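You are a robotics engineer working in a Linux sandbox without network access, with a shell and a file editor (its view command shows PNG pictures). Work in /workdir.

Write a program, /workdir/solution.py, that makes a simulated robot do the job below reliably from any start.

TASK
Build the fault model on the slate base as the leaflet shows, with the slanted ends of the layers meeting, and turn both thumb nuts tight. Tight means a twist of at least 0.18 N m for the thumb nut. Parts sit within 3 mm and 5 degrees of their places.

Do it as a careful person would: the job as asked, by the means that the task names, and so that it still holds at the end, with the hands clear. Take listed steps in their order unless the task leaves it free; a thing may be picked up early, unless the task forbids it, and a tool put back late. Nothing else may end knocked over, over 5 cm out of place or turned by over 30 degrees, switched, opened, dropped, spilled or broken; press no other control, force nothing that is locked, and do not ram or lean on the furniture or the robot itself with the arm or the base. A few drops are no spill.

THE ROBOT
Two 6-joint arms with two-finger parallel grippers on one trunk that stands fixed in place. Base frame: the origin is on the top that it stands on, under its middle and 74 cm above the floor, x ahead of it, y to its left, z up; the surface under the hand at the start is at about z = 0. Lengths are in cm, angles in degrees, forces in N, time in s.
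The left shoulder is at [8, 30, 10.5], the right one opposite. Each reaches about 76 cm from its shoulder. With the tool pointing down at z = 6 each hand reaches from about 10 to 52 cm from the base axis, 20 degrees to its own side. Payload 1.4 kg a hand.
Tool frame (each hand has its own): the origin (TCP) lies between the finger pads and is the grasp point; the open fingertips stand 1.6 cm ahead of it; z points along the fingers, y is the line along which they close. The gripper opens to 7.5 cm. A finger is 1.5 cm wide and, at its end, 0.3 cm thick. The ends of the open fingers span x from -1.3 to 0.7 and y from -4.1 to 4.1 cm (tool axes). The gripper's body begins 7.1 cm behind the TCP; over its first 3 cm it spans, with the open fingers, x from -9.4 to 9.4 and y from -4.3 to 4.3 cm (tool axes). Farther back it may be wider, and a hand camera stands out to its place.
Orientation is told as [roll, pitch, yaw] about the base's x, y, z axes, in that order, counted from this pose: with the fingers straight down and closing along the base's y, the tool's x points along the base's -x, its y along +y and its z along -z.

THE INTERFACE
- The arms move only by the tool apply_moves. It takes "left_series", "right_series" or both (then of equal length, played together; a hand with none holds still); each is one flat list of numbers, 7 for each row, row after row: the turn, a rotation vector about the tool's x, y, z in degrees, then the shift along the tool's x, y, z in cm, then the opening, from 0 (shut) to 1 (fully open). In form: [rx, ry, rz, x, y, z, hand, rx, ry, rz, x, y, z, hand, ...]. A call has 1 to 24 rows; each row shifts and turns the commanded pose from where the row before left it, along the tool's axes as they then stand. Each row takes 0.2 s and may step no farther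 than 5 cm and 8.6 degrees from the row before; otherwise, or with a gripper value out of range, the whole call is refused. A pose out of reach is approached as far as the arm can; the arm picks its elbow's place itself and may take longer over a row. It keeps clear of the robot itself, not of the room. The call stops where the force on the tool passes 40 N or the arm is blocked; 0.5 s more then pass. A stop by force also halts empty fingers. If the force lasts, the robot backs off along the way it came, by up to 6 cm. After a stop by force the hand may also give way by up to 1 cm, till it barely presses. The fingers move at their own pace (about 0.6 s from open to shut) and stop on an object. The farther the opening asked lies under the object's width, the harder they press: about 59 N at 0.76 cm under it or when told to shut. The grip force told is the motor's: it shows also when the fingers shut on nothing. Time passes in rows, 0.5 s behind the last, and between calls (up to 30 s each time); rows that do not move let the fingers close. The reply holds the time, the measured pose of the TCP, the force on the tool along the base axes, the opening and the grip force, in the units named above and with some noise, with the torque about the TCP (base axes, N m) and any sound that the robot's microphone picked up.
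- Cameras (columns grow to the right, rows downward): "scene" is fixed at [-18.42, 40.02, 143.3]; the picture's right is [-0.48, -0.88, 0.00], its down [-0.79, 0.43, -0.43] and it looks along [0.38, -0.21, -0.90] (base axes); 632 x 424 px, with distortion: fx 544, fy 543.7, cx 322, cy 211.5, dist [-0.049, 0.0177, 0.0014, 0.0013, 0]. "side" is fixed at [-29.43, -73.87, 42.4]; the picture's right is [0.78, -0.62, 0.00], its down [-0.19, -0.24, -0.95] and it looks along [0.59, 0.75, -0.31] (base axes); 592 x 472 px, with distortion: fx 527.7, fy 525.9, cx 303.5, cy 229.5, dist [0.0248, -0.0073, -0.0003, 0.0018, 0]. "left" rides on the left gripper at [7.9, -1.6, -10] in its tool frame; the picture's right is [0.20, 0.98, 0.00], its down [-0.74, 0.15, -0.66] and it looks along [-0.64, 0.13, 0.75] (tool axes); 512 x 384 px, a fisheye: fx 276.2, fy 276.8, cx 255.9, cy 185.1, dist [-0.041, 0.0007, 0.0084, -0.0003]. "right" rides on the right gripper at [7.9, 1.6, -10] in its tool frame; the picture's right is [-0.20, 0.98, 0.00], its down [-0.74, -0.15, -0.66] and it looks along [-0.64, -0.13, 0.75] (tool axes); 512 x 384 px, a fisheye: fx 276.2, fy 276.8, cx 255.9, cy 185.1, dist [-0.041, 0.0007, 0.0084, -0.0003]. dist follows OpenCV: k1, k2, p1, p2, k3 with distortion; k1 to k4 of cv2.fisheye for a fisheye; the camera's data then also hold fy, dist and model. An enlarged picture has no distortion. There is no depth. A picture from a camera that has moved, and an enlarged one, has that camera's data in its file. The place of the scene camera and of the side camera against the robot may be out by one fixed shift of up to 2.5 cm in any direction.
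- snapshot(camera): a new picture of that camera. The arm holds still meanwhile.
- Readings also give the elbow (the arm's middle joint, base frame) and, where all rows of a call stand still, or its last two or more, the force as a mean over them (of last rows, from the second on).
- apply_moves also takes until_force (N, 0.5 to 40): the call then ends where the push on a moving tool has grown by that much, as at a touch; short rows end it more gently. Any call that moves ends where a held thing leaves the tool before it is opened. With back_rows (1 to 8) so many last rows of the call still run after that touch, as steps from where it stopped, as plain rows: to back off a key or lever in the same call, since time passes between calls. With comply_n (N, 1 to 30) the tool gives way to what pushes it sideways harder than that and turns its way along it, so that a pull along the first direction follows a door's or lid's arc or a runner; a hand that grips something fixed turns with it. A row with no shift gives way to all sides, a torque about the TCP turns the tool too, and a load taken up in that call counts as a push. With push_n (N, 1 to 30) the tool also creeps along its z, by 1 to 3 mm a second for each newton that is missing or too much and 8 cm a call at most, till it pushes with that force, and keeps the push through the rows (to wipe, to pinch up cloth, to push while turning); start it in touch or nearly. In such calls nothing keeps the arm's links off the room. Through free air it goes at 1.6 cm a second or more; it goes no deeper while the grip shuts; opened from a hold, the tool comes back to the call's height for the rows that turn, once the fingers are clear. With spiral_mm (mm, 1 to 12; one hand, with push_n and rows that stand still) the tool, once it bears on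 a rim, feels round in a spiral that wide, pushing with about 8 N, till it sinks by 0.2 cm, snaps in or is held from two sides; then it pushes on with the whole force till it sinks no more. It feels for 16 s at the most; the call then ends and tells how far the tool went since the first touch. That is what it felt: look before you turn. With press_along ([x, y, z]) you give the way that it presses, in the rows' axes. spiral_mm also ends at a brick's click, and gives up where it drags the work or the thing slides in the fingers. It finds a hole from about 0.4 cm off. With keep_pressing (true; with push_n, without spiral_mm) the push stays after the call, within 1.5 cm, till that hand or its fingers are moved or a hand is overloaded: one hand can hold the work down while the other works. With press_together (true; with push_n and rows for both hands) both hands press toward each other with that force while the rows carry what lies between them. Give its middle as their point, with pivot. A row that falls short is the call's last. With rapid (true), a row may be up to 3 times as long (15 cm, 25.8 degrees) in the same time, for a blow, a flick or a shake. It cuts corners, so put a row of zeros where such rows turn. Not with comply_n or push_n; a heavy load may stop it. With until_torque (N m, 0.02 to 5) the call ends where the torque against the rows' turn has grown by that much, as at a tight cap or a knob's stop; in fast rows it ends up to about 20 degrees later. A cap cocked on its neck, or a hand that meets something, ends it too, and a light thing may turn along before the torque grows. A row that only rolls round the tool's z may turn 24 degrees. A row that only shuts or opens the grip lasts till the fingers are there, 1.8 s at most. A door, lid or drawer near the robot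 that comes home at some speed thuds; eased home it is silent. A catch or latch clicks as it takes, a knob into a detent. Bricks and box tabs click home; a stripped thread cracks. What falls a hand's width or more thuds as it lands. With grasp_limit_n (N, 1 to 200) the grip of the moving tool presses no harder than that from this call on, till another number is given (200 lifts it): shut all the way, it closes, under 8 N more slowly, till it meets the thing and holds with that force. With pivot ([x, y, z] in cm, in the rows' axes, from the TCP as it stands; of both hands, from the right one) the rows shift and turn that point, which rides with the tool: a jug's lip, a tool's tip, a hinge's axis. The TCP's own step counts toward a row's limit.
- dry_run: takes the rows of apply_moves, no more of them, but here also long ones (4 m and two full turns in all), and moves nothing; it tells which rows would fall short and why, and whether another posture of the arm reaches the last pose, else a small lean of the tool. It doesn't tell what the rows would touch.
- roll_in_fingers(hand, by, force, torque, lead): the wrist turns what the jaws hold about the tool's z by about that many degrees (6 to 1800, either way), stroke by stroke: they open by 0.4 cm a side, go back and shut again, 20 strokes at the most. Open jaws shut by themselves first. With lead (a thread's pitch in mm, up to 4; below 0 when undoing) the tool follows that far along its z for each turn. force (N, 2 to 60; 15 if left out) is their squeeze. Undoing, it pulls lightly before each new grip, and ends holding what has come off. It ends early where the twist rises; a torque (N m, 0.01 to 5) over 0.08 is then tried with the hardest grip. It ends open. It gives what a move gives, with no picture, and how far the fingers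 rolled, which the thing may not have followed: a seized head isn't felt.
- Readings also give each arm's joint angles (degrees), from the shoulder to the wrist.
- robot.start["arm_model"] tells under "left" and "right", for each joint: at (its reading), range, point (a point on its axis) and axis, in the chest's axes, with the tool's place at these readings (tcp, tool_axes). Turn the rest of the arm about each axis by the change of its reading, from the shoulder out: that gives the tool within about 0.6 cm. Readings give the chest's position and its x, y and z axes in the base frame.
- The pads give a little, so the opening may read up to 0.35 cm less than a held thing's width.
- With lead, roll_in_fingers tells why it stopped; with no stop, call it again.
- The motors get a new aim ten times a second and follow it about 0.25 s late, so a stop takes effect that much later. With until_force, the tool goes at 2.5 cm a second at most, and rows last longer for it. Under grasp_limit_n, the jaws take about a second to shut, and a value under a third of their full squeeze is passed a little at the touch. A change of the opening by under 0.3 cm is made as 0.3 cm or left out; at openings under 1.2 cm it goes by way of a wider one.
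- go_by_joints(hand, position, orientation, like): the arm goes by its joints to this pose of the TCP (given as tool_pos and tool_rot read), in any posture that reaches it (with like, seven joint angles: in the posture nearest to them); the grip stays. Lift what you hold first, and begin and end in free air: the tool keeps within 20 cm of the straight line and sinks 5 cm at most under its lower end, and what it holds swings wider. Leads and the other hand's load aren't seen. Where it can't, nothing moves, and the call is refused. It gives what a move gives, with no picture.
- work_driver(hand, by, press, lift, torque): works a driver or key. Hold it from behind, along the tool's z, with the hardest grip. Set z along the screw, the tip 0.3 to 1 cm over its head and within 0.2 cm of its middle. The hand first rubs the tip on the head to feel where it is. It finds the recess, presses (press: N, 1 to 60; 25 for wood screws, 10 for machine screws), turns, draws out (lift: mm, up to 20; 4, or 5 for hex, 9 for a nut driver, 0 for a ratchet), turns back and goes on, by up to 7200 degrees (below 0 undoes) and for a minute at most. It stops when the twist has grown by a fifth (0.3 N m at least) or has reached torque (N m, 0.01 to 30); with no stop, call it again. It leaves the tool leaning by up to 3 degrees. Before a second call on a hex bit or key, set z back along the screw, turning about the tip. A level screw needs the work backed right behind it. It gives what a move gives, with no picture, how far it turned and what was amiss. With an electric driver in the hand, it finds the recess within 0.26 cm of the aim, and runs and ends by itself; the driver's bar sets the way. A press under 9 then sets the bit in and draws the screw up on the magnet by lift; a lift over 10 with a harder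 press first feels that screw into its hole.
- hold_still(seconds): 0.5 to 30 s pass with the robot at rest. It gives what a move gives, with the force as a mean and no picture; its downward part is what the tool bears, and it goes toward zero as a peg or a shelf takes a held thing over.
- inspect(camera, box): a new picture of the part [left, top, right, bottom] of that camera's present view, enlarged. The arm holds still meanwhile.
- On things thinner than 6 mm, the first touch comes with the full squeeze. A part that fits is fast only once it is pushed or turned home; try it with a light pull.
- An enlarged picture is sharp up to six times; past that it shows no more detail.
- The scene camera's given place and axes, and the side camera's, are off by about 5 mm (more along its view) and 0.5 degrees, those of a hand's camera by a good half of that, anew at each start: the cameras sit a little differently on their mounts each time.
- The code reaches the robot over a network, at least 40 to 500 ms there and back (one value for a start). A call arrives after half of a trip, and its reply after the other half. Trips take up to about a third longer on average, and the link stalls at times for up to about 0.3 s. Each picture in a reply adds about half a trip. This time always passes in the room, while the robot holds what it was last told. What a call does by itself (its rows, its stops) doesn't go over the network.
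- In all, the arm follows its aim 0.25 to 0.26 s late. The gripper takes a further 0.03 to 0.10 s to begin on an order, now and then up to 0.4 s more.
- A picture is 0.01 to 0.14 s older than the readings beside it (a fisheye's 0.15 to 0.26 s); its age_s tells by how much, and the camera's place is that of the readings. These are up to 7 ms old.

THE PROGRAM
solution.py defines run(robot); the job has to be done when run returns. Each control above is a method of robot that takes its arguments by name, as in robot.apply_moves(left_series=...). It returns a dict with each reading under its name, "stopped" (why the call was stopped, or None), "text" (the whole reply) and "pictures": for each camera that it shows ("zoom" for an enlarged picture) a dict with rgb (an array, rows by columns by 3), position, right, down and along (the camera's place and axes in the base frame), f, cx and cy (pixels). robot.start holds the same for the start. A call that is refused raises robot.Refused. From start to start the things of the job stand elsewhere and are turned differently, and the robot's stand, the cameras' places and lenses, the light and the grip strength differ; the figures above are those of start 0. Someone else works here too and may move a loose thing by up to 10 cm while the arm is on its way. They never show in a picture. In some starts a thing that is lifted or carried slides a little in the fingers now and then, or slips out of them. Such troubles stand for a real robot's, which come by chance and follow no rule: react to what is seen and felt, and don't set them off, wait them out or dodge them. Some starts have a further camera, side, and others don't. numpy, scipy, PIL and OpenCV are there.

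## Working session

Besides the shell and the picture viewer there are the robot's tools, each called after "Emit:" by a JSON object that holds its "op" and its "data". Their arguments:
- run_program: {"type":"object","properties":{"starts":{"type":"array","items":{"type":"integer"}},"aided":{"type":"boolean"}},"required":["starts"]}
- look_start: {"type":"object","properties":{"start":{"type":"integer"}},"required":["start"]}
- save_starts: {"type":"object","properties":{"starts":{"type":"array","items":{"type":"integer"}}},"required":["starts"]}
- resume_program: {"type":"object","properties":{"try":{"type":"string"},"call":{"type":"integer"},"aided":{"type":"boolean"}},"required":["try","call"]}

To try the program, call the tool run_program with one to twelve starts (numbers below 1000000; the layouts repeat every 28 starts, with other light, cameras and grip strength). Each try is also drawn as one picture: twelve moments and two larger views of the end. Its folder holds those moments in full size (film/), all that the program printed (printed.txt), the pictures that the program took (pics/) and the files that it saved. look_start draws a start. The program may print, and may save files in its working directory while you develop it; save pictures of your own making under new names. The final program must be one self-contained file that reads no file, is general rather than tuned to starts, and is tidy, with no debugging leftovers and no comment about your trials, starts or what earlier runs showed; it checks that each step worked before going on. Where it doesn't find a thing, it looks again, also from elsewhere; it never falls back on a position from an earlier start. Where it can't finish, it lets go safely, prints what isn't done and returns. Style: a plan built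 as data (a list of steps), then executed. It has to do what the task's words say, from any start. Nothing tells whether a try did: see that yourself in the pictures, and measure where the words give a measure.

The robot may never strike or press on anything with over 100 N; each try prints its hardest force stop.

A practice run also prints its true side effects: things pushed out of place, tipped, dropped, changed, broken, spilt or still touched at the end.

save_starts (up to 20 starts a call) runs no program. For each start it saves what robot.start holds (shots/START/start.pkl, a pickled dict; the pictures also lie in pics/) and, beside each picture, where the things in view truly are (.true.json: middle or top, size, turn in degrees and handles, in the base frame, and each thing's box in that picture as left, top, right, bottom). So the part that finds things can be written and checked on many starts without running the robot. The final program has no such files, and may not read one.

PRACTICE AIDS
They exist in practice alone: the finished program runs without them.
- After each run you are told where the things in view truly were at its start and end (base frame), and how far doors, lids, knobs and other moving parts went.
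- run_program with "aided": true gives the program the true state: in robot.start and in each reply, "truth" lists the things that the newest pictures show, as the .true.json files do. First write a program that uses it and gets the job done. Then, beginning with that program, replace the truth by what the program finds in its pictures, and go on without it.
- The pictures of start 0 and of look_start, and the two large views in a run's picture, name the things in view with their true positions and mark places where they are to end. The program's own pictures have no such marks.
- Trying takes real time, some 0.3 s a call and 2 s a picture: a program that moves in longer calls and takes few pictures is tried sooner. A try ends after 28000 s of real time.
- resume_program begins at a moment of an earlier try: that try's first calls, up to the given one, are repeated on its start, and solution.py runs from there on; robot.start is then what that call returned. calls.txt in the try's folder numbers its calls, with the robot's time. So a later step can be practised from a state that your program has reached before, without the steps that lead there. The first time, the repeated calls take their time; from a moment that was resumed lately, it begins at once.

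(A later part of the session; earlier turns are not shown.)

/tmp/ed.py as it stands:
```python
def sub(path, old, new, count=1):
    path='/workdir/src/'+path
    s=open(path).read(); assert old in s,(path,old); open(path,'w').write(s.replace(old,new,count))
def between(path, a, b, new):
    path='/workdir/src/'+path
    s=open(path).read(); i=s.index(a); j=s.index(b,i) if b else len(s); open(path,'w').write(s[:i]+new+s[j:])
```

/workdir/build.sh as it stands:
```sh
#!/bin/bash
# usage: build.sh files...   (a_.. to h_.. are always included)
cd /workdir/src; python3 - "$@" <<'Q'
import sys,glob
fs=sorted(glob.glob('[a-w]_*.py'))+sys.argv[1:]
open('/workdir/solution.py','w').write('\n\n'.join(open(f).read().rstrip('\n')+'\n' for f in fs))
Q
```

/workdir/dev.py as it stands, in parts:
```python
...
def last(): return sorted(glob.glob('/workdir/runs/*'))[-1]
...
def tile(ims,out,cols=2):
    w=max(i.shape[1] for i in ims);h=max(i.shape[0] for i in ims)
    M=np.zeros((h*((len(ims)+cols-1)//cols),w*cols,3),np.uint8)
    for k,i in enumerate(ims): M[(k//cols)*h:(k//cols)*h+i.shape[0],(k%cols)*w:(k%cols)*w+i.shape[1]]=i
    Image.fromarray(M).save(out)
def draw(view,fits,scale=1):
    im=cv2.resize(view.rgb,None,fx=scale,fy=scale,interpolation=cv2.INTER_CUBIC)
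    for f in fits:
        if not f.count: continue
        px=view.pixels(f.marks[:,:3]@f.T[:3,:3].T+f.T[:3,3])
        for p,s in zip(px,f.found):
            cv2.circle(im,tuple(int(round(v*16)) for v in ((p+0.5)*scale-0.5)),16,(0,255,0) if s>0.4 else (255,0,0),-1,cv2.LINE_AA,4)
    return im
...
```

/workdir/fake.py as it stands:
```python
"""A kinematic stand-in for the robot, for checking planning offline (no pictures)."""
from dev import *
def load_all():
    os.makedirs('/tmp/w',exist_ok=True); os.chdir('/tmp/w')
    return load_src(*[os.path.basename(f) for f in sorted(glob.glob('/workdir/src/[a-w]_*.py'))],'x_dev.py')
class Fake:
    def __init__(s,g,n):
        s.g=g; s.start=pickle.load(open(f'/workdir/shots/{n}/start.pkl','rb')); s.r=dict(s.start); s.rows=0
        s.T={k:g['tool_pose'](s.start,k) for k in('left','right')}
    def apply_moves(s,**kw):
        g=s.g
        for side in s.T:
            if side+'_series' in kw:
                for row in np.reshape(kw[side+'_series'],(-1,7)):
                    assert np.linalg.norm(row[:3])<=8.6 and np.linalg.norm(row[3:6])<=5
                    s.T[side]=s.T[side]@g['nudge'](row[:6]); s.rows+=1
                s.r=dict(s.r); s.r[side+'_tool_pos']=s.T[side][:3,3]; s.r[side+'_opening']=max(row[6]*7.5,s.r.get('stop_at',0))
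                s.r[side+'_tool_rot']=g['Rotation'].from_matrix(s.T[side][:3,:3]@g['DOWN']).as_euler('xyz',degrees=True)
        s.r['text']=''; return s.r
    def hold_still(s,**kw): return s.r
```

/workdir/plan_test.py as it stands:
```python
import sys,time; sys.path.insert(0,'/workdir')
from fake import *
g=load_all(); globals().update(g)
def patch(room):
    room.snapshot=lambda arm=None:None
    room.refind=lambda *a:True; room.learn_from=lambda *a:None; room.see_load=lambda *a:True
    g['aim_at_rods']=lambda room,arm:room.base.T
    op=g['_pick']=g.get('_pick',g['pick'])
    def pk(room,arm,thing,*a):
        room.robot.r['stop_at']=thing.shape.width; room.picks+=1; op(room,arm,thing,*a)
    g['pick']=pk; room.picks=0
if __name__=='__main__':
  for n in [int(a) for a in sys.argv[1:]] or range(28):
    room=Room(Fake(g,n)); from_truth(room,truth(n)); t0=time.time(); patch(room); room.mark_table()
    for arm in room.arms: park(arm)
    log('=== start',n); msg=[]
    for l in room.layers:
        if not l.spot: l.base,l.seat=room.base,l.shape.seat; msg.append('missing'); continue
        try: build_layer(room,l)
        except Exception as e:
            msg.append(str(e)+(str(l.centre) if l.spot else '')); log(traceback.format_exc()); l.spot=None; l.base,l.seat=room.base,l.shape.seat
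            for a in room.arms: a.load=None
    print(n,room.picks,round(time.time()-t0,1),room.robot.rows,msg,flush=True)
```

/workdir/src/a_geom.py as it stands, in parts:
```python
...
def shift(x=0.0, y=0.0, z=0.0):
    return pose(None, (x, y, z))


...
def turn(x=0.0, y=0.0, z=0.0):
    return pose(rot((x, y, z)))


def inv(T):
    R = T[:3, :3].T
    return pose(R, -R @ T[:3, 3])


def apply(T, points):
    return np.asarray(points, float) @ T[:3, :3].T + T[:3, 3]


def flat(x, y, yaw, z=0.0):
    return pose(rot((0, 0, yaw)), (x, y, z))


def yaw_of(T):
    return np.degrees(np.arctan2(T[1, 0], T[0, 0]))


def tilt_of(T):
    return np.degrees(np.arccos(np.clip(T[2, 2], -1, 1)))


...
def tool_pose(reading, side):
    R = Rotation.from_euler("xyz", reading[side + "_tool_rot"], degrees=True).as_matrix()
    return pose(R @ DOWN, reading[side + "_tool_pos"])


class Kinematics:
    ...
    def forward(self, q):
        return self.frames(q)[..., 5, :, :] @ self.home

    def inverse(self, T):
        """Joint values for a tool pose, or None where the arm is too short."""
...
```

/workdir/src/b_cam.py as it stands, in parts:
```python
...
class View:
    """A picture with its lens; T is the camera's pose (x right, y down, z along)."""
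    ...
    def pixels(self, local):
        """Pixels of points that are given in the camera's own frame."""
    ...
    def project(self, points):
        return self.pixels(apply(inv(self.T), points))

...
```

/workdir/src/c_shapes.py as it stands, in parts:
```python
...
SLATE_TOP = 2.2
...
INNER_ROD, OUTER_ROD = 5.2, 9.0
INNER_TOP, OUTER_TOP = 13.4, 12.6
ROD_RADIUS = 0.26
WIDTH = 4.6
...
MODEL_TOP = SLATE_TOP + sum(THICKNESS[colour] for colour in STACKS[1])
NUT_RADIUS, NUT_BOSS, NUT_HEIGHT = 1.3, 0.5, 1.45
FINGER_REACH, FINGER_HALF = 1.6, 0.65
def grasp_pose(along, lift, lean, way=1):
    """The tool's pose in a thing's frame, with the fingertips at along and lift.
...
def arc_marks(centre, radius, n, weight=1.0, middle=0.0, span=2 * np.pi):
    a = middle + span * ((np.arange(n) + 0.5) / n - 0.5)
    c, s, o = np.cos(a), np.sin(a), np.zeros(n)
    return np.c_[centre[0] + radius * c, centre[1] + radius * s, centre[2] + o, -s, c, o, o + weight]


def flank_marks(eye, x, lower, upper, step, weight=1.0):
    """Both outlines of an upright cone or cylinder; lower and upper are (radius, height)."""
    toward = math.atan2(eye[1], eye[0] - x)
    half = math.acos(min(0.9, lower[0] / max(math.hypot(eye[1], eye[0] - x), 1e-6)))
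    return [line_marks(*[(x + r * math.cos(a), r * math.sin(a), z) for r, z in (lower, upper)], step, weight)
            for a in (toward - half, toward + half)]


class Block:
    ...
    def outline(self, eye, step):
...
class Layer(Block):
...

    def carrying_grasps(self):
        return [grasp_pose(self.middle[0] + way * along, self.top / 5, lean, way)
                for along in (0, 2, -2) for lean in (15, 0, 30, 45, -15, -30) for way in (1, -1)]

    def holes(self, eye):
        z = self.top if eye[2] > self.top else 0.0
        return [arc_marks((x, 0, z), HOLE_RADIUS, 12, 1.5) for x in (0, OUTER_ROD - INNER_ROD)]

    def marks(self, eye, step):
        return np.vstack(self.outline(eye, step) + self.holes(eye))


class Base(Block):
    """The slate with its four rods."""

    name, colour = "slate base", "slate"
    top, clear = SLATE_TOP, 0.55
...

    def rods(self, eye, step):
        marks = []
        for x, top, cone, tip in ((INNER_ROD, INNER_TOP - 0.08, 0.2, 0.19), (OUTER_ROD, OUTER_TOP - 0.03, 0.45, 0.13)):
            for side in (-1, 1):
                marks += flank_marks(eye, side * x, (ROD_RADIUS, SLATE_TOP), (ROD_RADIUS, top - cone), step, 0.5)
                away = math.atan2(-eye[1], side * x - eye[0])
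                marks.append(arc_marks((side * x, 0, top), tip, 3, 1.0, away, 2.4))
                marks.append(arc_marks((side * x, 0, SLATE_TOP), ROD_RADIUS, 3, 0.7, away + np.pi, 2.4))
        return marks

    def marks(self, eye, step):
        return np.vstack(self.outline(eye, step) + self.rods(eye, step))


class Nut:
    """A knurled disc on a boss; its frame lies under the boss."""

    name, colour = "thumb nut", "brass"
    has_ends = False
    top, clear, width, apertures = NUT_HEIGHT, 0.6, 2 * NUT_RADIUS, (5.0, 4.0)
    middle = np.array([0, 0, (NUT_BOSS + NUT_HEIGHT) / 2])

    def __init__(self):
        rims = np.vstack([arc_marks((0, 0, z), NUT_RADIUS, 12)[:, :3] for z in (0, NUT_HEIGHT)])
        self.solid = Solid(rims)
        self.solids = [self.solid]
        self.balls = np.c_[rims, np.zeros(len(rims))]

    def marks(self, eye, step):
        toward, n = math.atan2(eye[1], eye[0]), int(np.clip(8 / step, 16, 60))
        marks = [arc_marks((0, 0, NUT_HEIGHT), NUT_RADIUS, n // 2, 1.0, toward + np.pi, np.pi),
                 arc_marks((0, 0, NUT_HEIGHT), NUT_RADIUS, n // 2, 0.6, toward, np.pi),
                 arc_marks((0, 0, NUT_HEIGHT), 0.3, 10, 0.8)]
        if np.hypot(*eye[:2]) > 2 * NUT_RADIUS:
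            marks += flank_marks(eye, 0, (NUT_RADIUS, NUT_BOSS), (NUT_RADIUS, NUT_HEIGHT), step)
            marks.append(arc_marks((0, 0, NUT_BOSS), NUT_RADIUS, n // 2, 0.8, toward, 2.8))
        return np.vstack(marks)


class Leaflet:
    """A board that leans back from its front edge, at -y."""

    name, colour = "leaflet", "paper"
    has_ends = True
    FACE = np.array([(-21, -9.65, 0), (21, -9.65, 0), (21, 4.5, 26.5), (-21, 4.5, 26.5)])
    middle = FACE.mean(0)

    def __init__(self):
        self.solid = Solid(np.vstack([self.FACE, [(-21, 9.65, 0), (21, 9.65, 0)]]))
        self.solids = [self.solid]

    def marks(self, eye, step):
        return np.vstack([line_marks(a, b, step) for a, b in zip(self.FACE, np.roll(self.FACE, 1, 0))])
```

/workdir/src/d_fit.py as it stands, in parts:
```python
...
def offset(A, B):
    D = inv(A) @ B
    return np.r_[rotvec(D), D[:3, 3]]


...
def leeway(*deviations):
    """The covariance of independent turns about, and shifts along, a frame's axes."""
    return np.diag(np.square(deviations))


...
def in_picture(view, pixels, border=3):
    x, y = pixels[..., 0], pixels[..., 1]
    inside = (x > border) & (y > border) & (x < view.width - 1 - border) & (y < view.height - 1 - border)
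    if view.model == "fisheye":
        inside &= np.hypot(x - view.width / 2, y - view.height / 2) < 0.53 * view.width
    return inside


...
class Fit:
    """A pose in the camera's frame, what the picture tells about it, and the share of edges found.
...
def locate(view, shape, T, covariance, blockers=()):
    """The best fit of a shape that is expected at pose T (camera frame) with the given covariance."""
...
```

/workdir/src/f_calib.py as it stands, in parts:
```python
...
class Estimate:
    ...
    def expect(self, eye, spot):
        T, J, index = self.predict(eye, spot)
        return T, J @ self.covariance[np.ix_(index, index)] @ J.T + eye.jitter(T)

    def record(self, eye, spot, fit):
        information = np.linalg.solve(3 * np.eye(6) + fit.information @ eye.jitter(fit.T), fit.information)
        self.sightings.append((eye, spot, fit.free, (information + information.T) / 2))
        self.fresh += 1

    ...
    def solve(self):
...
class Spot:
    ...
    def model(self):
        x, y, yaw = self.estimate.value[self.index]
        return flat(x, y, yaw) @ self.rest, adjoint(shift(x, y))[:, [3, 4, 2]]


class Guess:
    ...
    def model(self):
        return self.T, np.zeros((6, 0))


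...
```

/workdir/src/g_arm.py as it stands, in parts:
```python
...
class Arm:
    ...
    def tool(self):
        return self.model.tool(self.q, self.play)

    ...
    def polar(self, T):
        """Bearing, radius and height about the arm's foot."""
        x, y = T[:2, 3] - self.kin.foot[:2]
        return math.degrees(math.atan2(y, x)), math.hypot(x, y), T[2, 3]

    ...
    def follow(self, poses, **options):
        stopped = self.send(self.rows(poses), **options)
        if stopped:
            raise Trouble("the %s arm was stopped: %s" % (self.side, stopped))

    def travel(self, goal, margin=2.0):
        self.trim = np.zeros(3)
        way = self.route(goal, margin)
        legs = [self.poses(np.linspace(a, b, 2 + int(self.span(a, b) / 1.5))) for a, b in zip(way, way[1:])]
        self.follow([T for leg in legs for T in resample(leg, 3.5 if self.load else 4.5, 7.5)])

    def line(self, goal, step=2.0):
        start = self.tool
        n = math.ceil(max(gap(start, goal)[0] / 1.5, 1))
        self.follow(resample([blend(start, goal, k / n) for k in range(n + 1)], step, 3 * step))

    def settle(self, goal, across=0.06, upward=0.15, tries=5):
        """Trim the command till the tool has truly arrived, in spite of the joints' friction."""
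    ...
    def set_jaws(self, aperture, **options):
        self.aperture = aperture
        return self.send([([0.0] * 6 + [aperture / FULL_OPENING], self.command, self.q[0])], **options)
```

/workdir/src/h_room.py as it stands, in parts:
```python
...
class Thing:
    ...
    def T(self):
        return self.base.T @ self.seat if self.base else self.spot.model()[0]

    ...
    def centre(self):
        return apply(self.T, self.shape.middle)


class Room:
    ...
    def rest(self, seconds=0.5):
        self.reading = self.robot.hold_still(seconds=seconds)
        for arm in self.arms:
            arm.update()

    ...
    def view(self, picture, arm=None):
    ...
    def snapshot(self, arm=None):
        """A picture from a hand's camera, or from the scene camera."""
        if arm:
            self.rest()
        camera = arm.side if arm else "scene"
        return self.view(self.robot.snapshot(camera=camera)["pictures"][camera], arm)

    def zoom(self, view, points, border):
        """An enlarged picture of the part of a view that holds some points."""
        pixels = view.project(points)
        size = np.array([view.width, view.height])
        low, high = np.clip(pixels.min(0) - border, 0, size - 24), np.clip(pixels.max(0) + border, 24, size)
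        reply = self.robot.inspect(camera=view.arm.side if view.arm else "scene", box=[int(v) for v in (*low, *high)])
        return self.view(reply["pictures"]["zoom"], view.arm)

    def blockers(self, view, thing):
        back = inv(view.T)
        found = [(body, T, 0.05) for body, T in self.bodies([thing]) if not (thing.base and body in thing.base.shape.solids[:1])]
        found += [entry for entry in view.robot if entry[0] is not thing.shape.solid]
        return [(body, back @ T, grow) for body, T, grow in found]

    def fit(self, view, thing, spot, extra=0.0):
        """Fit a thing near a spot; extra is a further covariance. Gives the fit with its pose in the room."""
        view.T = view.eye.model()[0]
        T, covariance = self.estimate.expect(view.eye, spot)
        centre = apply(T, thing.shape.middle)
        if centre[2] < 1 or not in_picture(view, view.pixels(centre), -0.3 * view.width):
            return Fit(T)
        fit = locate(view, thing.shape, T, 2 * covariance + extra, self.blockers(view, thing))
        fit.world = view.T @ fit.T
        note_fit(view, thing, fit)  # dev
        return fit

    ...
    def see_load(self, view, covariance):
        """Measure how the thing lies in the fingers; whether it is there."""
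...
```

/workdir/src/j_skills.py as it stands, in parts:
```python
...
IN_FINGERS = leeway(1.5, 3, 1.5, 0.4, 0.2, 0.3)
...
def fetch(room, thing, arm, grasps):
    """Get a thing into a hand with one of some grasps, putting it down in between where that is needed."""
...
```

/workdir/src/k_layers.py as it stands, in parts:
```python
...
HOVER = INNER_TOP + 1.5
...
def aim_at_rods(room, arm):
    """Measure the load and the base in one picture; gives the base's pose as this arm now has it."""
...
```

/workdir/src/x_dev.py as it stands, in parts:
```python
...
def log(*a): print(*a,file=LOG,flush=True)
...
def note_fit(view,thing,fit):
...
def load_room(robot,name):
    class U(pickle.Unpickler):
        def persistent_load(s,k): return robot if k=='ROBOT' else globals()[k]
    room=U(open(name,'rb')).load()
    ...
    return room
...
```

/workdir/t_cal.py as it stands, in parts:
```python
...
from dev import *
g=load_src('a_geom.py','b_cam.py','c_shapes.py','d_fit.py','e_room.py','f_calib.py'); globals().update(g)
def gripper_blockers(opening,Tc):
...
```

View /tmp/m.png

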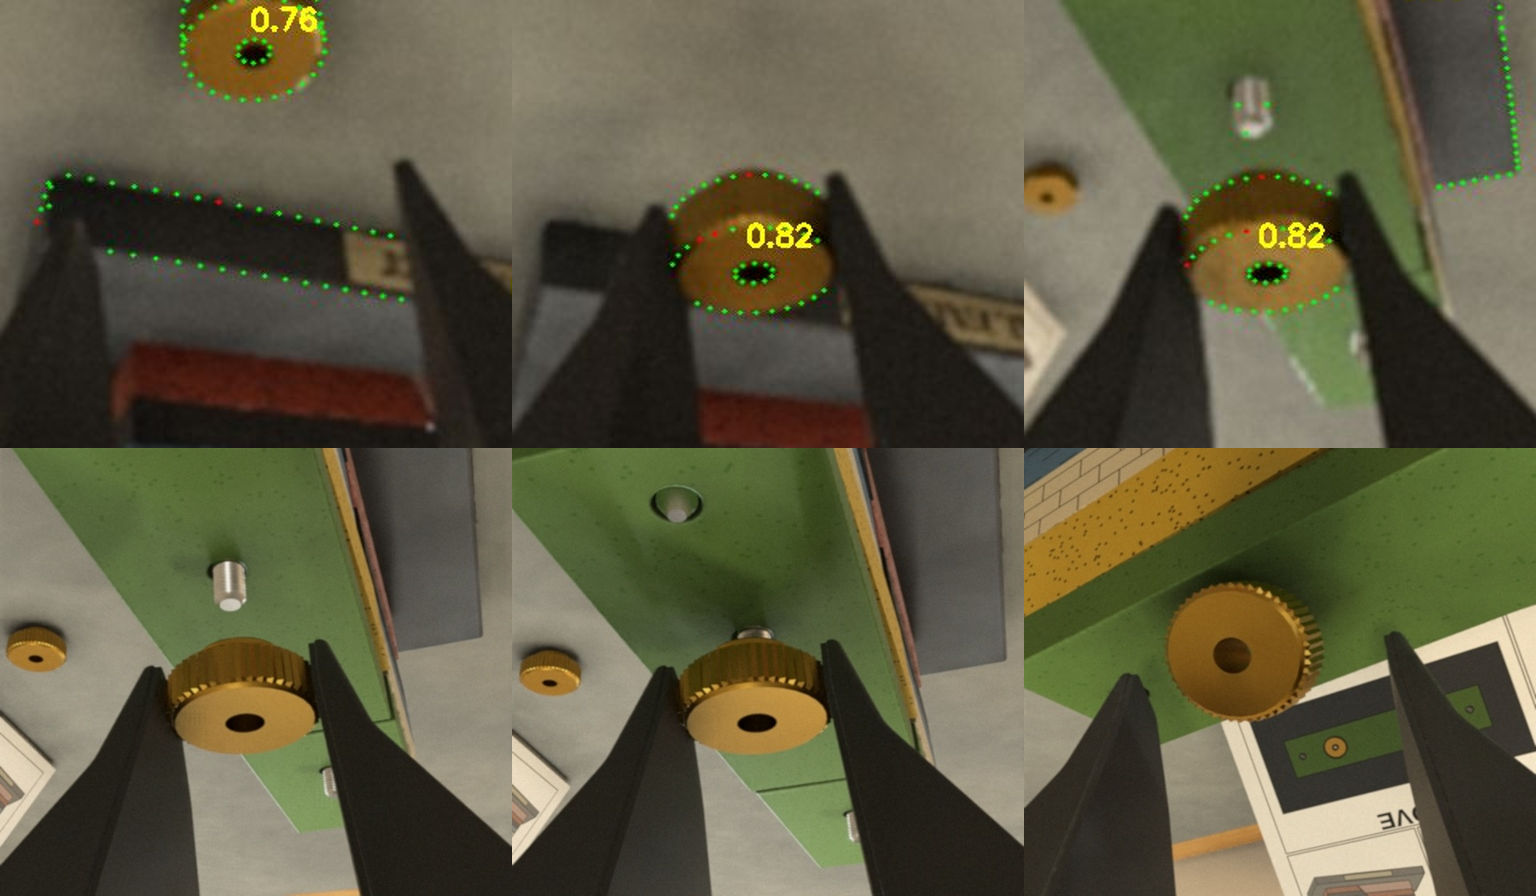

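```bash
cd /workdir && ls runs/013_start19/pics | tr '\n' ' '; cat > /tmp/t5.py <<'Q'
import sys; sys.path.insert(0,'/workdir')
from plan_test import *
R='/workdir/runs/013_start19'
room=load_room(None,R+'/room.pkl'); arm=room.arms[1]
zs=sorted(glob.glob(R+'/pics/*zoom*.png')); print(zs[1])
v=room.view(pic(zs[1]),arm); print(v.f,v.centre,v.T, room.base.T[:3,3], room.rod)
S=6; im=cv2.resize(v.rgb,None,fx=S,fy=S,interpolation=cv2.INTER_CUBIC)
N=shift(37.15,-8.68,14.6-0.725)
for z,r in ((1.45,1.3),(1.45,0.3),(0.5,1.3),(0,0.8)):
    for p in v.project(apply(N,arc_marks((0,0,z),r,60)[:,:3])): cv2.circle(im,tuple(int(a) for a in (p+0.5)*S),2,(0,255,0),-1)
for z,r in ((13.4,0.19),(13.3,0.27),(12.4,0.27),(12.4,0.375)):
    for p in v.project(arc_marks((*room.rod[:2],z),r,24)[:,:3]): cv2.circle(im,tuple(int(a) for a in (p+0.5)*S),2,(255,0,0),-1)
Image.fromarray(im[130*S:370*S,140*S:350*S]).save('/tmp/m.png')
Q
python3 /tmp/t5.py
```

```text
664_right.json 664_right.png 671_right.json 671_right.png 674_right.json 674_right.png 676_right.json 676_right.png 677_zoom.json 677_zoom.png 687_right.json 687_right.png 688_zoom.json 688_zoom.png 691_right.json 691_right.png 692_zoom.json 692_zoom.png 695_right.json 695_right.png 696_zoom.json 696_zoom.png 699_right.json 699_right.png 700_zoom.json 700_zoom.png 703_right.json 703_right.png 704_zoom.json 704_zoom.png 708_right.json 708_right.png 709_zoom.json 709_zoom.png /workdir/runs/013_start19/pics/688_zoom.png
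[806.8 806.8] [255.4 370.8] [[ -0.98   0.14   0.15  34.93]
 [  0.2    0.42   0.88 -20.23]
 [  0.06   0.89  -0.44  22.21]
 [  0.     0.     0.     1.  ]] [36.7  -3.04  0.  ] [37.12 -8.26 -0.  ]
```

View /tmp/m.png

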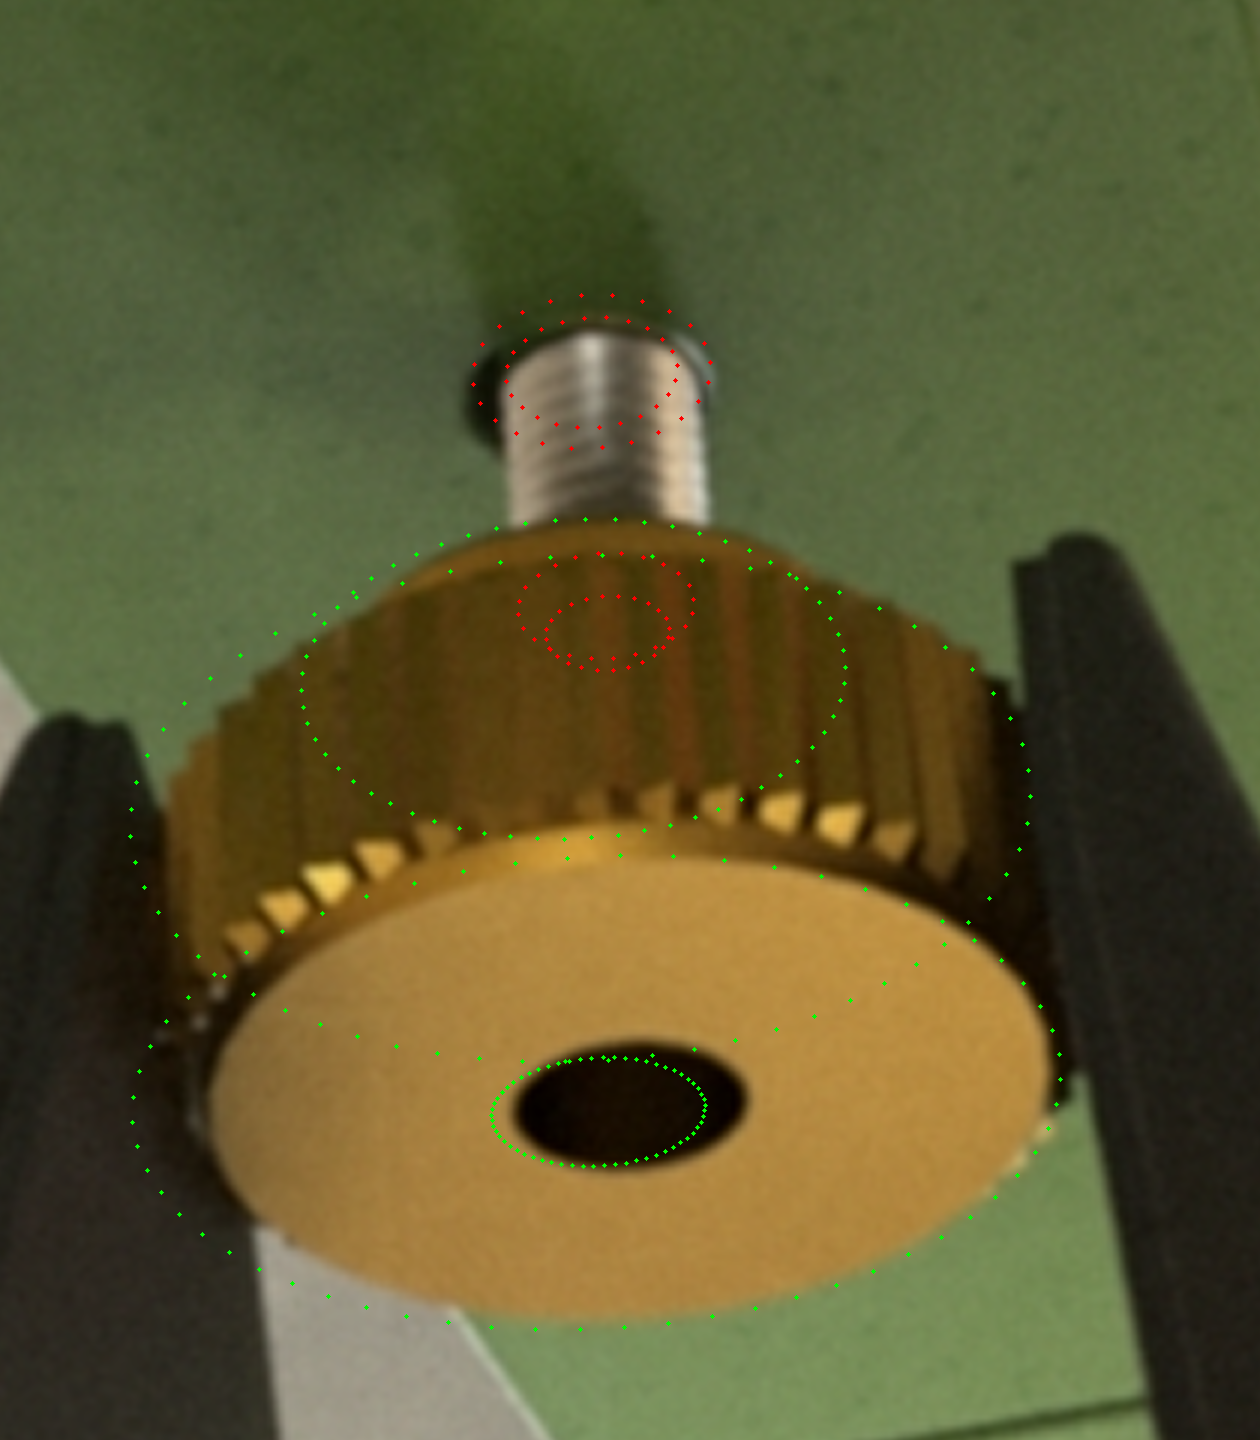

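```bash
cd /workdir && python3 - <<'Q'
import sys; sys.path.insert(0,'/tmp')
from ed import *
between('c_shapes.py','''    def marks(self, eye, step):
        toward, n = math''','class Leaflet','''    def carrying_grasps(self):
        return [turn(z=heading) @ grasp_pose(-0.1, 0.3, lean) for lean in (20, 0, 40, -20) for heading in range(0, 360, 30)]

    def marks(self, eye, step):
        toward, n = math.atan2(eye[1], eye[0]), int(np.clip(8 / step, 16, 60))
        face, hole = (0, 0, NUT_HEIGHT), arc_marks((0, 0, NUT_HEIGHT), NUT_HOLE, n // 2, 1.0)
        if step < 0.25:
            return np.vstack([arc_marks(face, NUT_FACE, n), hole, arc_marks((0, 0, NUT_BOSS), NUT_RADIUS - 0.06, n // 4, 0.3, toward, 2.4)])
        rim = (0, 0, NUT_HEIGHT - 0.07)
        marks = [hole, arc_marks(rim, NUT_RADIUS - 0.05, n // 2, 1.0, toward + np.pi, np.pi)]
        if np.hypot(*eye[:2]) > 0.15 * eye[2]:
            marks += flank_marks(eye, 0, (NUT_RADIUS, NUT_BOSS), (NUT_RADIUS, NUT_HEIGHT - 0.1), step)
        return np.vstack(marks + [arc_marks((0, 0, NUT_BOSS), NUT_RADIUS - 0.05, n // 2, 0.8, toward, 2.8)])


''')
sub('c_shapes.py','NUT_RADIUS, NUT_BOSS, NUT_HEIGHT = 1.3, 0.5, 1.45','NUT_RADIUS, NUT_FACE, NUT_HOLE, NUT_BOSS, NUT_HEIGHT = 1.3, 1.18, 0.325, 0.52, 1.45')
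sub('c_shapes.py','ROD_RADIUS = 0.26','ROD_RADIUS = 0.29')
Q
cat > /tmp/t5.py <<'Q'
import sys; sys.path.insert(0,'/workdir')
from plan_test import *
R='/workdir/runs/013_start19'
room=load_room(None,R+'/room.pkl'); arm=room.arms[1]
zs=sorted(glob.glob(R+'/pics/*zoom*.png'))
G=arm.grasp.copy(); ims=[]
for z,tr in zip(zs,([37.0,-8.6,15.9],[37.2,-8.7,14.6],[37.2,-8.7,14.1],[37.0,-8.7,14.1],[36.7,-8.5,14.1],[36.7,-8.1,14.1])):
    p=pic(z); v0=View(pic(z.replace('zoom','right').replace(z[-12:-9],str(int(z[-12:-9])-1))))
    on=inv(arm.kin.forward(room.arms[1].kin.inverse(tool_pose(room.reading,'right'))))@View(pic(zs[1])).T
    arm.q=arm.kin.inverse(View(p).T@inv(on)); arm.grasp=G.copy()
    v=room.view(p,arm); ok=room.see_load(v,leeway(1.5,3,1.5,0.6,0.2,0.5)); f=v.fits[-1][1]
    W=v.T@f.T; print(ok,round(f.score,2),f.count,apply(W,(0,0,0.725)),apply(W,(0,0,0.725))-tr,round(tilt_of(W),1),f.T[:3,3], np.sqrt(np.diag(np.linalg.inv(f.information+1e-3*np.eye(6)))))
    im=draw(v,[f],4)
    for zz,r in ((0,0.8),):
        for q in v.pixels(apply(f.T,arc_marks((0,0,zz),r,60)[:,:3])): cv2.circle(im,tuple(int(a) for a in (q+0.5)*4),1,(0,255,255),-1)
    ims.append(im[190*4:360*4,150*4:340*4])
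tile(ims[:4:3],'/tmp/m.png',2)
Q
python3 /tmp/t5.py
```

```text
True 0.94 94 [36.97 -8.71 15.9 ] [-0.03 -0.11  0.  ] 2.2 [-0.28 -2.22 14.21] [ 0.34  0.34 31.62  0.06  0.02  0.04]
True 0.94 94 [37.06 -8.71 14.63] [-0.14 -0.01  0.03] 2.2 [-0.28 -2.22 14.2 ] [ 0.34  0.34 31.62  0.06  0.02  0.04]
True 0.94 94 [37.06 -8.72 14.1 ] [-0.14 -0.02  0.  ] 3.0 [-0.28 -2.22 14.2 ] [ 0.34  0.34 31.62  0.06  0.02  0.04]
True 0.93 94 [36.86 -8.63 14.12] [-0.14  0.07  0.02] 2.7 [-0.28 -2.22 14.2 ] [ 0.34  0.34 31.62  0.06  0.02  0.04]
True 0.94 94 [36.71 -8.42 14.09] [ 0.01  0.08 -0.01] 2.8 [-0.28 -2.22 14.21] [ 0.34  0.34 31.62  0.06  0.02  0.04]
True 0.93 94 [36.71 -8.17 14.08] [ 0.01 -0.07 -0.02] 2.6 [-0.27 -2.22 14.21] [ 0.34  0.35 31.62  0.06  0.02  0.04]
```

View /tmp/m.png

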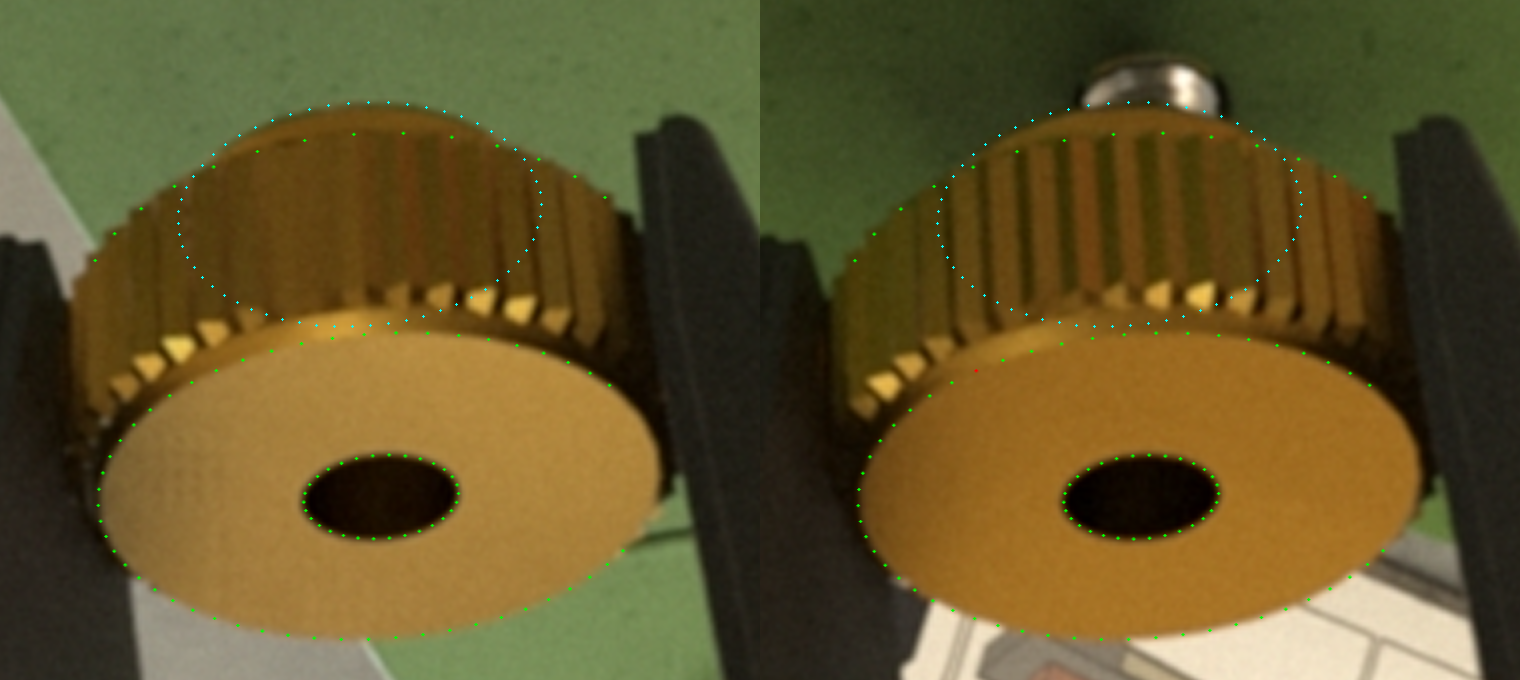

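```bash
cd /workdir && python3 - <<'Q'
import sys; sys.path.insert(0,'/tmp')
from ed import *
between('c_shapes.py','    def rods(self','    def marks(self, eye, step):\n        return np.vstack(self.outline(eye, step) + self.rods','''    def rods(self, eye, step):
        marks = []
        for x, top, cone, tip in ((INNER_ROD, INNER_TOP, 0.1, 0.2), (OUTER_ROD, OUTER_TOP, 0.45, 0.13)):
            for side in (-1, 1):
                marks += flank_marks(eye, side * x, (ROD_RADIUS, SLATE_TOP), (ROD_RADIUS, top - cone), step, 0.5)
                away = math.atan2(-eye[1], side * x - eye[0])
                if step < 0.25:
                    marks.append(arc_marks((side * x, 0, top), tip, 12))
                else:
                    marks.append(arc_marks((side * x, 0, top - 0.05), tip, 3, 1.0, away, 2.4))
                marks.append(arc_marks((side * x, 0, SLATE_TOP), ROD_RADIUS, 3, 0.7, away + np.pi, 2.4))
        return marks

''')
sub('h_room.py','''    def blockers(self''','''    def close_up(self, arm, centre, radius):
        """An enlarged picture, from a hand's camera, of what lies round a point."""
        view = self.snapshot(arm)
        return self.zoom(view, centre + radius * np.vstack([view.T[:3, :2].T, -view.T[:3, :2].T]), 0)

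    def blockers(self''')
Q
cat > src/x_exp7.py <<'Q'
def nut_truth(room,arm,tag,zoom=None):
    room.rest()
    r=room.robot.inspect(camera=arm.side,box=[176,70,336,230])
    cv2.imwrite('z_%s.jpg'%tag,r['pictures']['zoom']['rgb'][...,::-1])
    B=[t for t in r['truth'] if t['name']=='slate base']
    ts=[(t['centre'],t['yaw'],t['tilt']) for t in r['truth'] if t['name']=='thumb nut' and t['centre'][2]>5]
    W=arm.tool@inv(arm.grasp)
    log(tag,'t',room.reading['time_s'],'est',apply(W,(0,0,0.725)),round(yaw_of(W)),'true',ts,[(b['centre'][:2],b['yaw']) for b in B],'F',room.reading[arm.side+'_force'],room.reading[arm.side+'_wrist_torque'],arm.opening,room.reading[arm.side+'_gripper_force'])
    return room.view(r['pictures']['zoom'],arm)
def run(robot):
    room=load_room(robot,'/workdir/runs/012_start19/room.pkl'); room.rest()
    try:
        arm=room.arms[1]; nut=min(room.nuts,key=lambda n:n.centre[1])
        g=grasp_pose(-0.1,0.3,20)
        b=arm.polar(nut.T)[0]
        G=[turn(z=b+180+a-yaw_of(nut.T))@g for a in (0,20,-20,40,-40,60,-60)]
        fetch(room,nut,arm,G)
        arm.grasp=turn(z=-yaw_of(arm.grasp))@arm.grasp
        log(offset(inv(g),inv(arm.grasp)))
        rod=apply(room.base.T,(INNER_ROD,0,0)); b=arm.polar(shift(*rod))[0]
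        def at(z,h): return flat(*rod[:2],b+180+h,z)@arm.grasp
        for h in (-55,55):
            arm.travel(at(HOVER,h),1.0)
            aim_at_rods(room,arm)
            view=nut_truth(room,arm,'hover%d'%h)
            fit=room.fit(view,room.base,room.base.spot); room.estimate.record(view.eye,room.base.spot,fit); room.estimate.solve()
            room.see_load(view,IN_FINGERS); arm.grasp=turn(z=-yaw_of(arm.grasp))@arm.grasp; log(offset(inv(g),inv(arm.grasp)))
            view.T=view.eye.model()[0]
            rod=apply(view.T@fit.T,(INNER_ROD,0,INNER_TOP)); log('rod',rod,apply(room.base.T,(INNER_ROD,0,INNER_TOP)))
        for z,ac in ((INNER_TOP+0.8,0.12),(INNER_TOP+0.3,0.05)):
            arm.line(at(z,55)); arm.settle(at(z,55),ac,0.15)
        nut_truth(room,arm,'above')
        arm.line(at(INNER_TOP-0.9,55),0.3); nut_truth(room,arm,'down')
        for k,(h0,h1) in enumerate(((55,20),(20,-20),(-20,-55))):
            arm.follow([at(INNER_TOP-0.9,h) for h in np.linspace(h0,h1,8)[1:]]); nut_truth(room,arm,'turn%d'%k)
        z=(arm.tool@inv(arm.grasp))[2,3]
        arm.line(at(z-0.2,-55),0.3)
        arm.set_jaws(4.2); nut_truth(room,arm,'open')
        for k in range(4):
            arm.follow([at(z,h) for h in np.linspace(-55,55,16)[1:]]); arm.settle(at(z,55),0.1,0.15)
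            arm.aperture=0; arm.set_jaws(0,grasp_limit_n=20); nut_truth(room,arm,'shut%d'%k)
            arm.follow([at(z-0.3,h) for h in np.linspace(55,-55,16)[1:]]); nut_truth(room,arm,'turned%d'%k)
            arm.set_jaws(4.2); z-=0.03
        nut_truth(room,arm,'end')
    except Exception: log(traceback.format_exc())
Q
./build.sh x_dev.py x_exp7.py
```

```text
(no output)
```

Emit:
{"op": "resume_program", "data": {"try": "012_start19", "call": 606, "aided": true}}

```text
start 19: the program ran to its end; ended at 874 s after 16 calls; force stops 0; side effects: fm nut foot is still touched; picture: runs/014_start19/film.png
truly, at the start (base frame, cm): slate base middle [36.8, -3.1, 6.7], turned -85.0 degrees; pink layer middle [29.1, 20.2, 1.2], turned -94.0 degrees; red layer middle [18.9, -45.5, 0.8], turned -103.0 degrees; black layer middle [50.5, 29.8, 0.7], turned 99.0 degrees; blue layer middle [23.3, -32.1, 0.8], turned -163.0 degrees; cream layer middle [40.3, 48.1, 1.0], turned -48.0 degrees; green layer middle [42.7, -27.9, 0.7], turned 113.0 degrees; red layer middle [21.2, -5.8, 0.8], turned -76.0 degrees; black layer middle [52.1, 45.6, 0.7], turned -52.0 degrees; blue layer middle [57.0, -33.6, 0.8], turned -113.0 degrees; cream layer middle [18.2, 24.4, 1.0], turned -85.0 degrees; yellow layer middle [40.1, -41.2, 1.2], turned -75.0 degrees; green layer middle [41.8, 23.3, 0.7], turned -96.0 degrees; thumb nut middle [25.9, -14.8, 0.7], turned -174.0 degrees; thumb nut middle [49.3, 7.4, 0.7], turned -7.0 degrees; leaflet middle [63.7, -0.4, 13.3], turned -90.0 degrees
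truly, at the end (base frame, cm): slate base middle [36.8, -3.0, 6.7], turned -85.0 degrees; pink layer middle [36.4, 1.1, 3.4], turned -85.0 degrees; red layer middle [36.4, 1.7, 5.4], turned -85.0 degrees; black layer middle [36.3, 2.0, 6.9], turned -85.0 degrees; blue layer middle [36.3, 2.3, 8.3], turned -85.0 degrees; cream layer middle [36.2, 2.7, 10.1], turned -85.0 degrees; green layer middle [36.3, 3.1, 11.8], turned -85.0 degrees; red layer middle [37.2, -9.1, 3.0], turned -85.0 degrees; black layer middle [37.2, -8.8, 4.5], turned -85.0 degrees; blue layer middle [37.2, -8.5, 5.9], turned -85.0 degrees; cream layer middle [37.2, -8.0, 7.7], turned -86.0 degrees; yellow layer middle [37.1, -7.4, 9.9], turned -85.0 degrees; green layer middle [37.2, -7.1, 11.8], turned -86.0 degrees; thumb nut middle [36.9, -8.3, 15.8], turned 130.0 degrees; thumb nut middle [49.3, 7.4, 0.7], turned -7.0 degrees; leaflet middle [63.7, -0.4, 13.3], turned -90.0 degrees
```

```bash
cd /workdir; cat $(ls -d runs/* | tail -1)/log.txt | cut -c1-250;  python3 - <<'Q'
from dev import *
R=last()
ims=[np.array(Image.open(f).resize((400,400))) for f in sorted(glob.glob(R+'/fit_*')) if Image.open(f).size[0]==Image.open(f).size[1]]
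ims+=[np.array(Image.open(f'{R}/z_{k}.jpg').resize((400,400))) for k in ('down','turn2','open','shut1','turned3','end')]
tile(ims,'/tmp/m.png',4)
Q
```

```text
      fit 1 right thumb nut 0.87 43
      fit 1 right slate base 0.81 99
      fit 2 right thumb nut 0.85 43
   in hand [-0.63  0.47  0.   -0.16 -0.16 -0.03] opening 2.52
[-0.29  0.72  0.1  -0.22 -0.05 -0.03]
      fit 3 right slate base 0.87 51
      fit 3 right thumb nut 0.81 42
   base local [-0.01 -0.06 -0.09  0.09  0.02  0.02]
hover-55 t 874.4 est [37.07 -8.46 15.63] 161 true [([36.9, -8.3, 15.8], 130.0, 1)] [([36.8, -3.0], -85.0)] F [-1.4, -1.5, -1.6] [0.0, -0.02, 0.0] 2.52 55.1
Traceback (most recent call last):
  File "solution.py", line 1669, in run
    fit=room.fit(view,room.base,room.base.spot); room.estimate.record(view.eye,room.base.spot,fit); room.estimate.solve()
                                                 ~~~~~~~~~~~~~~~~~~~~^^^^^^^^^^^^^^^^^^^^^^^^^^^^^
  File "solution.py", line 716, in record
    information = np.linalg.solve(3 * np.eye(6) + fit.information @ eye.jitter(fit.T), fit.information)
                                                  ~~~~~~~~~~~~~~~~^~~~~~~~~~~~~~~~~~~
ValueError: matmul: Input operand 0 does not have enough dimensions (has 0, gufunc core with signature (n?,k),(k,m?)->(n?,m?) requires 1)
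Traceback (most recent call last):
  File "<stdin>", line 4, in <module>
FileNotFoundError: [Errno 2] No such file or directory: '/workdir/runs/014_start19/z_down.jpg'
```

View /tmp/m.png

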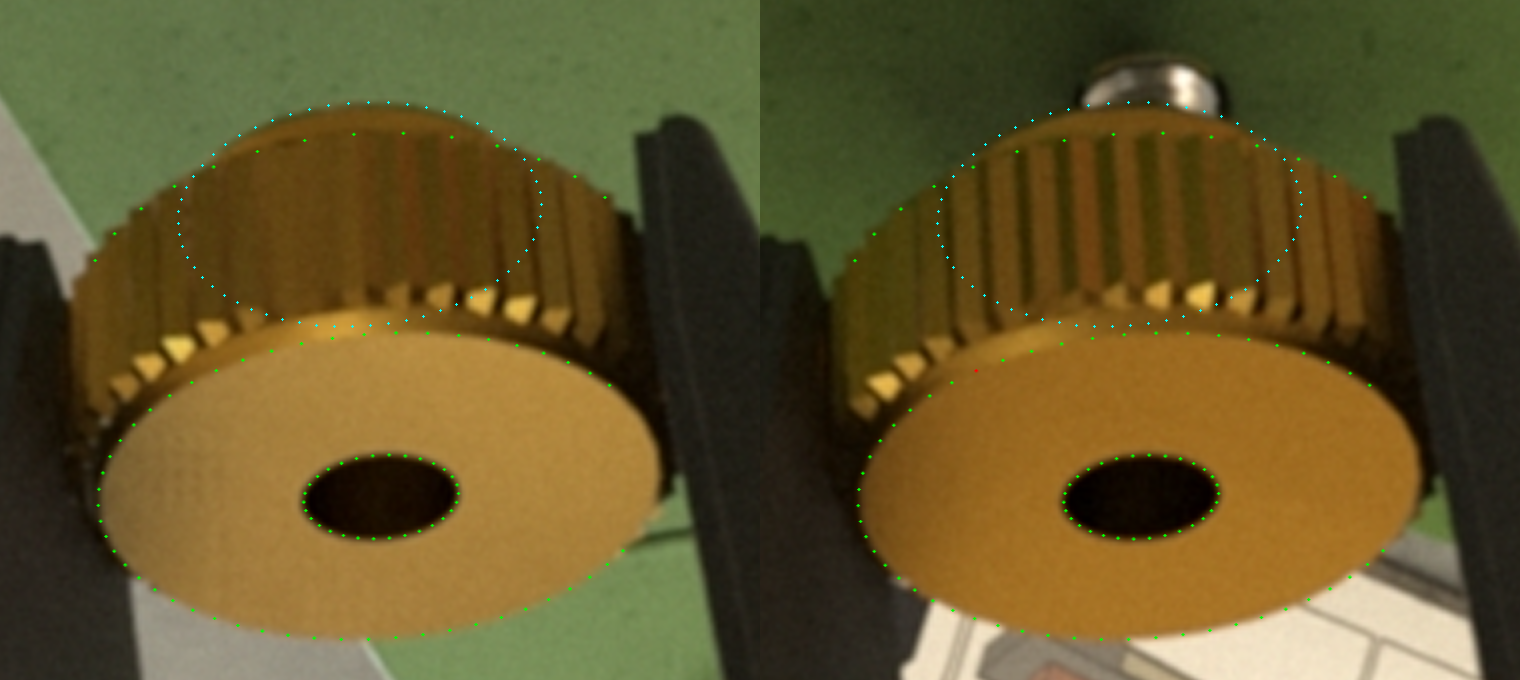

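```bash
cd /workdir && python3 - <<'Q'
import sys; sys.path.insert(0,'/tmp')
from ed import *
sub('c_shapes.py','''                if step < 0.25:
                    marks.append(arc_marks((side * x, 0, top), tip, 12))
                else:
                    marks.append(arc_marks((side * x, 0, top - 0.05), tip, 3, 1.0, away, 2.4))
''','''                marks.append(arc_marks((side * x, 0, top - 0.05), tip, 3, 1.0, away, 2.4))
''')
sub('c_shapes.py','class Nut:','''class Stud:
    """The threaded end of an inner rod, in the base's frame."""

    has_ends, clear = False, 0.55

    def __init__(self, side):
        self.middle = np.array([side * INNER_ROD, 0, INNER_TOP])

    def marks(self, eye, step):
        x = self.middle[0]
        flanks = flank_marks(eye, x, (ROD_RADIUS, MODEL_TOP + 0.15), (ROD_RADIUS, INNER_TOP - 0.1), step / 1.5)
        return np.vstack(flanks + [arc_marks(self.middle, 0.2, 16)])


class Nut:''')
between('h_room.py','    def fit(self','    def pin','''    def fit(self, view, thing, spot, extra=0.0, part=None):
        """Fit a thing, or a part of it, near a spot; extra is a further covariance."""
        view.T, shape = view.eye.model()[0], part or thing.shape
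        T, covariance = self.estimate.expect(view.eye, spot)
        centre = apply(T, shape.middle)
        if centre[2] < 1 or not in_picture(view, view.pixels(centre), -0.3 * view.width):
            return Fit(T)
        fit = locate(view, shape, T, 2 * covariance + extra, self.blockers(view, thing))
        fit.world = view.T @ fit.T
        note_fit(view, thing, fit)  # dev
        return fit

''')
sub('x_exp7.py','fit=room.fit(view,room.base,room.base.spot);','fit=room.fit(view,room.base,room.base.spot,leeway(0,0,0,.1,.1,0),Stud(1));')
Q
./build.sh x_dev.py x_exp7.py
```

```text
(no output)
```

Emit:
{"op": "resume_program", "data": {"try": "012_start19", "call": 606, "aided": true}}

```text
start 19: the program ran to its end; ended at 963 s after 90 calls; force stops 0; side effects: none; picture: runs/015_start19/film.png
truly, at the start (base frame, cm): slate base middle [36.8, -3.1, 6.7], turned -85.0 degrees; pink layer middle [29.1, 20.2, 1.2], turned -94.0 degrees; red layer middle [18.9, -45.5, 0.8], turned -103.0 degrees; black layer middle [50.5, 29.8, 0.7], turned 99.0 degrees; blue layer middle [23.3, -32.1, 0.8], turned -163.0 degrees; cream layer middle [40.3, 48.1, 1.0], turned -48.0 degrees; green layer middle [42.7, -27.9, 0.7], turned 113.0 degrees; red layer middle [21.2, -5.8, 0.8], turned -76.0 degrees; black layer middle [52.1, 45.6, 0.7], turned -52.0 degrees; blue layer middle [57.0, -33.6, 0.8], turned -113.0 degrees; cream layer middle [18.2, 24.4, 1.0], turned -85.0 degrees; yellow layer middle [40.1, -41.2, 1.2], turned -75.0 degrees; green layer middle [41.8, 23.3, 0.7], turned -96.0 degrees; thumb nut middle [25.9, -14.8, 0.7], turned -174.0 degrees; thumb nut middle [49.3, 7.4, 0.7], turned -7.0 degrees; leaflet middle [63.7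, -0.4, 13.3], turned -90.0 degrees
truly, at the end (base frame, cm): slate base middle [36.8, -3.0, 6.7], turned -85.0 degrees; pink layer middle [36.4, 1.1, 3.4], turned -85.0 degrees; red layer middle [36.4, 1.7, 5.4], turned -85.0 degrees; black layer middle [36.3, 2.0, 6.9], turned -85.0 degrees; blue layer middle [36.3, 2.3, 8.3], turned -85.0 degrees; cream layer middle [36.2, 2.7, 10.1], turned -85.0 degrees; green layer middle [36.3, 3.1, 11.8], turned -85.0 degrees; red layer middle [37.2, -9.1, 3.0], turned -85.0 degrees; black layer middle [37.2, -8.8, 4.5], turned -85.0 degrees; blue layer middle [37.3, -8.5, 5.9], turned -85.0 degrees; cream layer middle [37.2, -8.0, 7.7], turned -86.0 degrees; yellow layer middle [37.1, -7.4, 9.9], turned -85.0 degrees; green layer middle [37.2, -7.1, 11.8], turned -86.0 degrees; thumb nut middle [37.2, -8.2, 13.6], turned 55.0 degrees; thumb nut middle [49.3, 7.4, 0.7], turned -7.0 degrees; leaflet middle [63.7, -0.4, 13.3], turned -90.0 degrees
```

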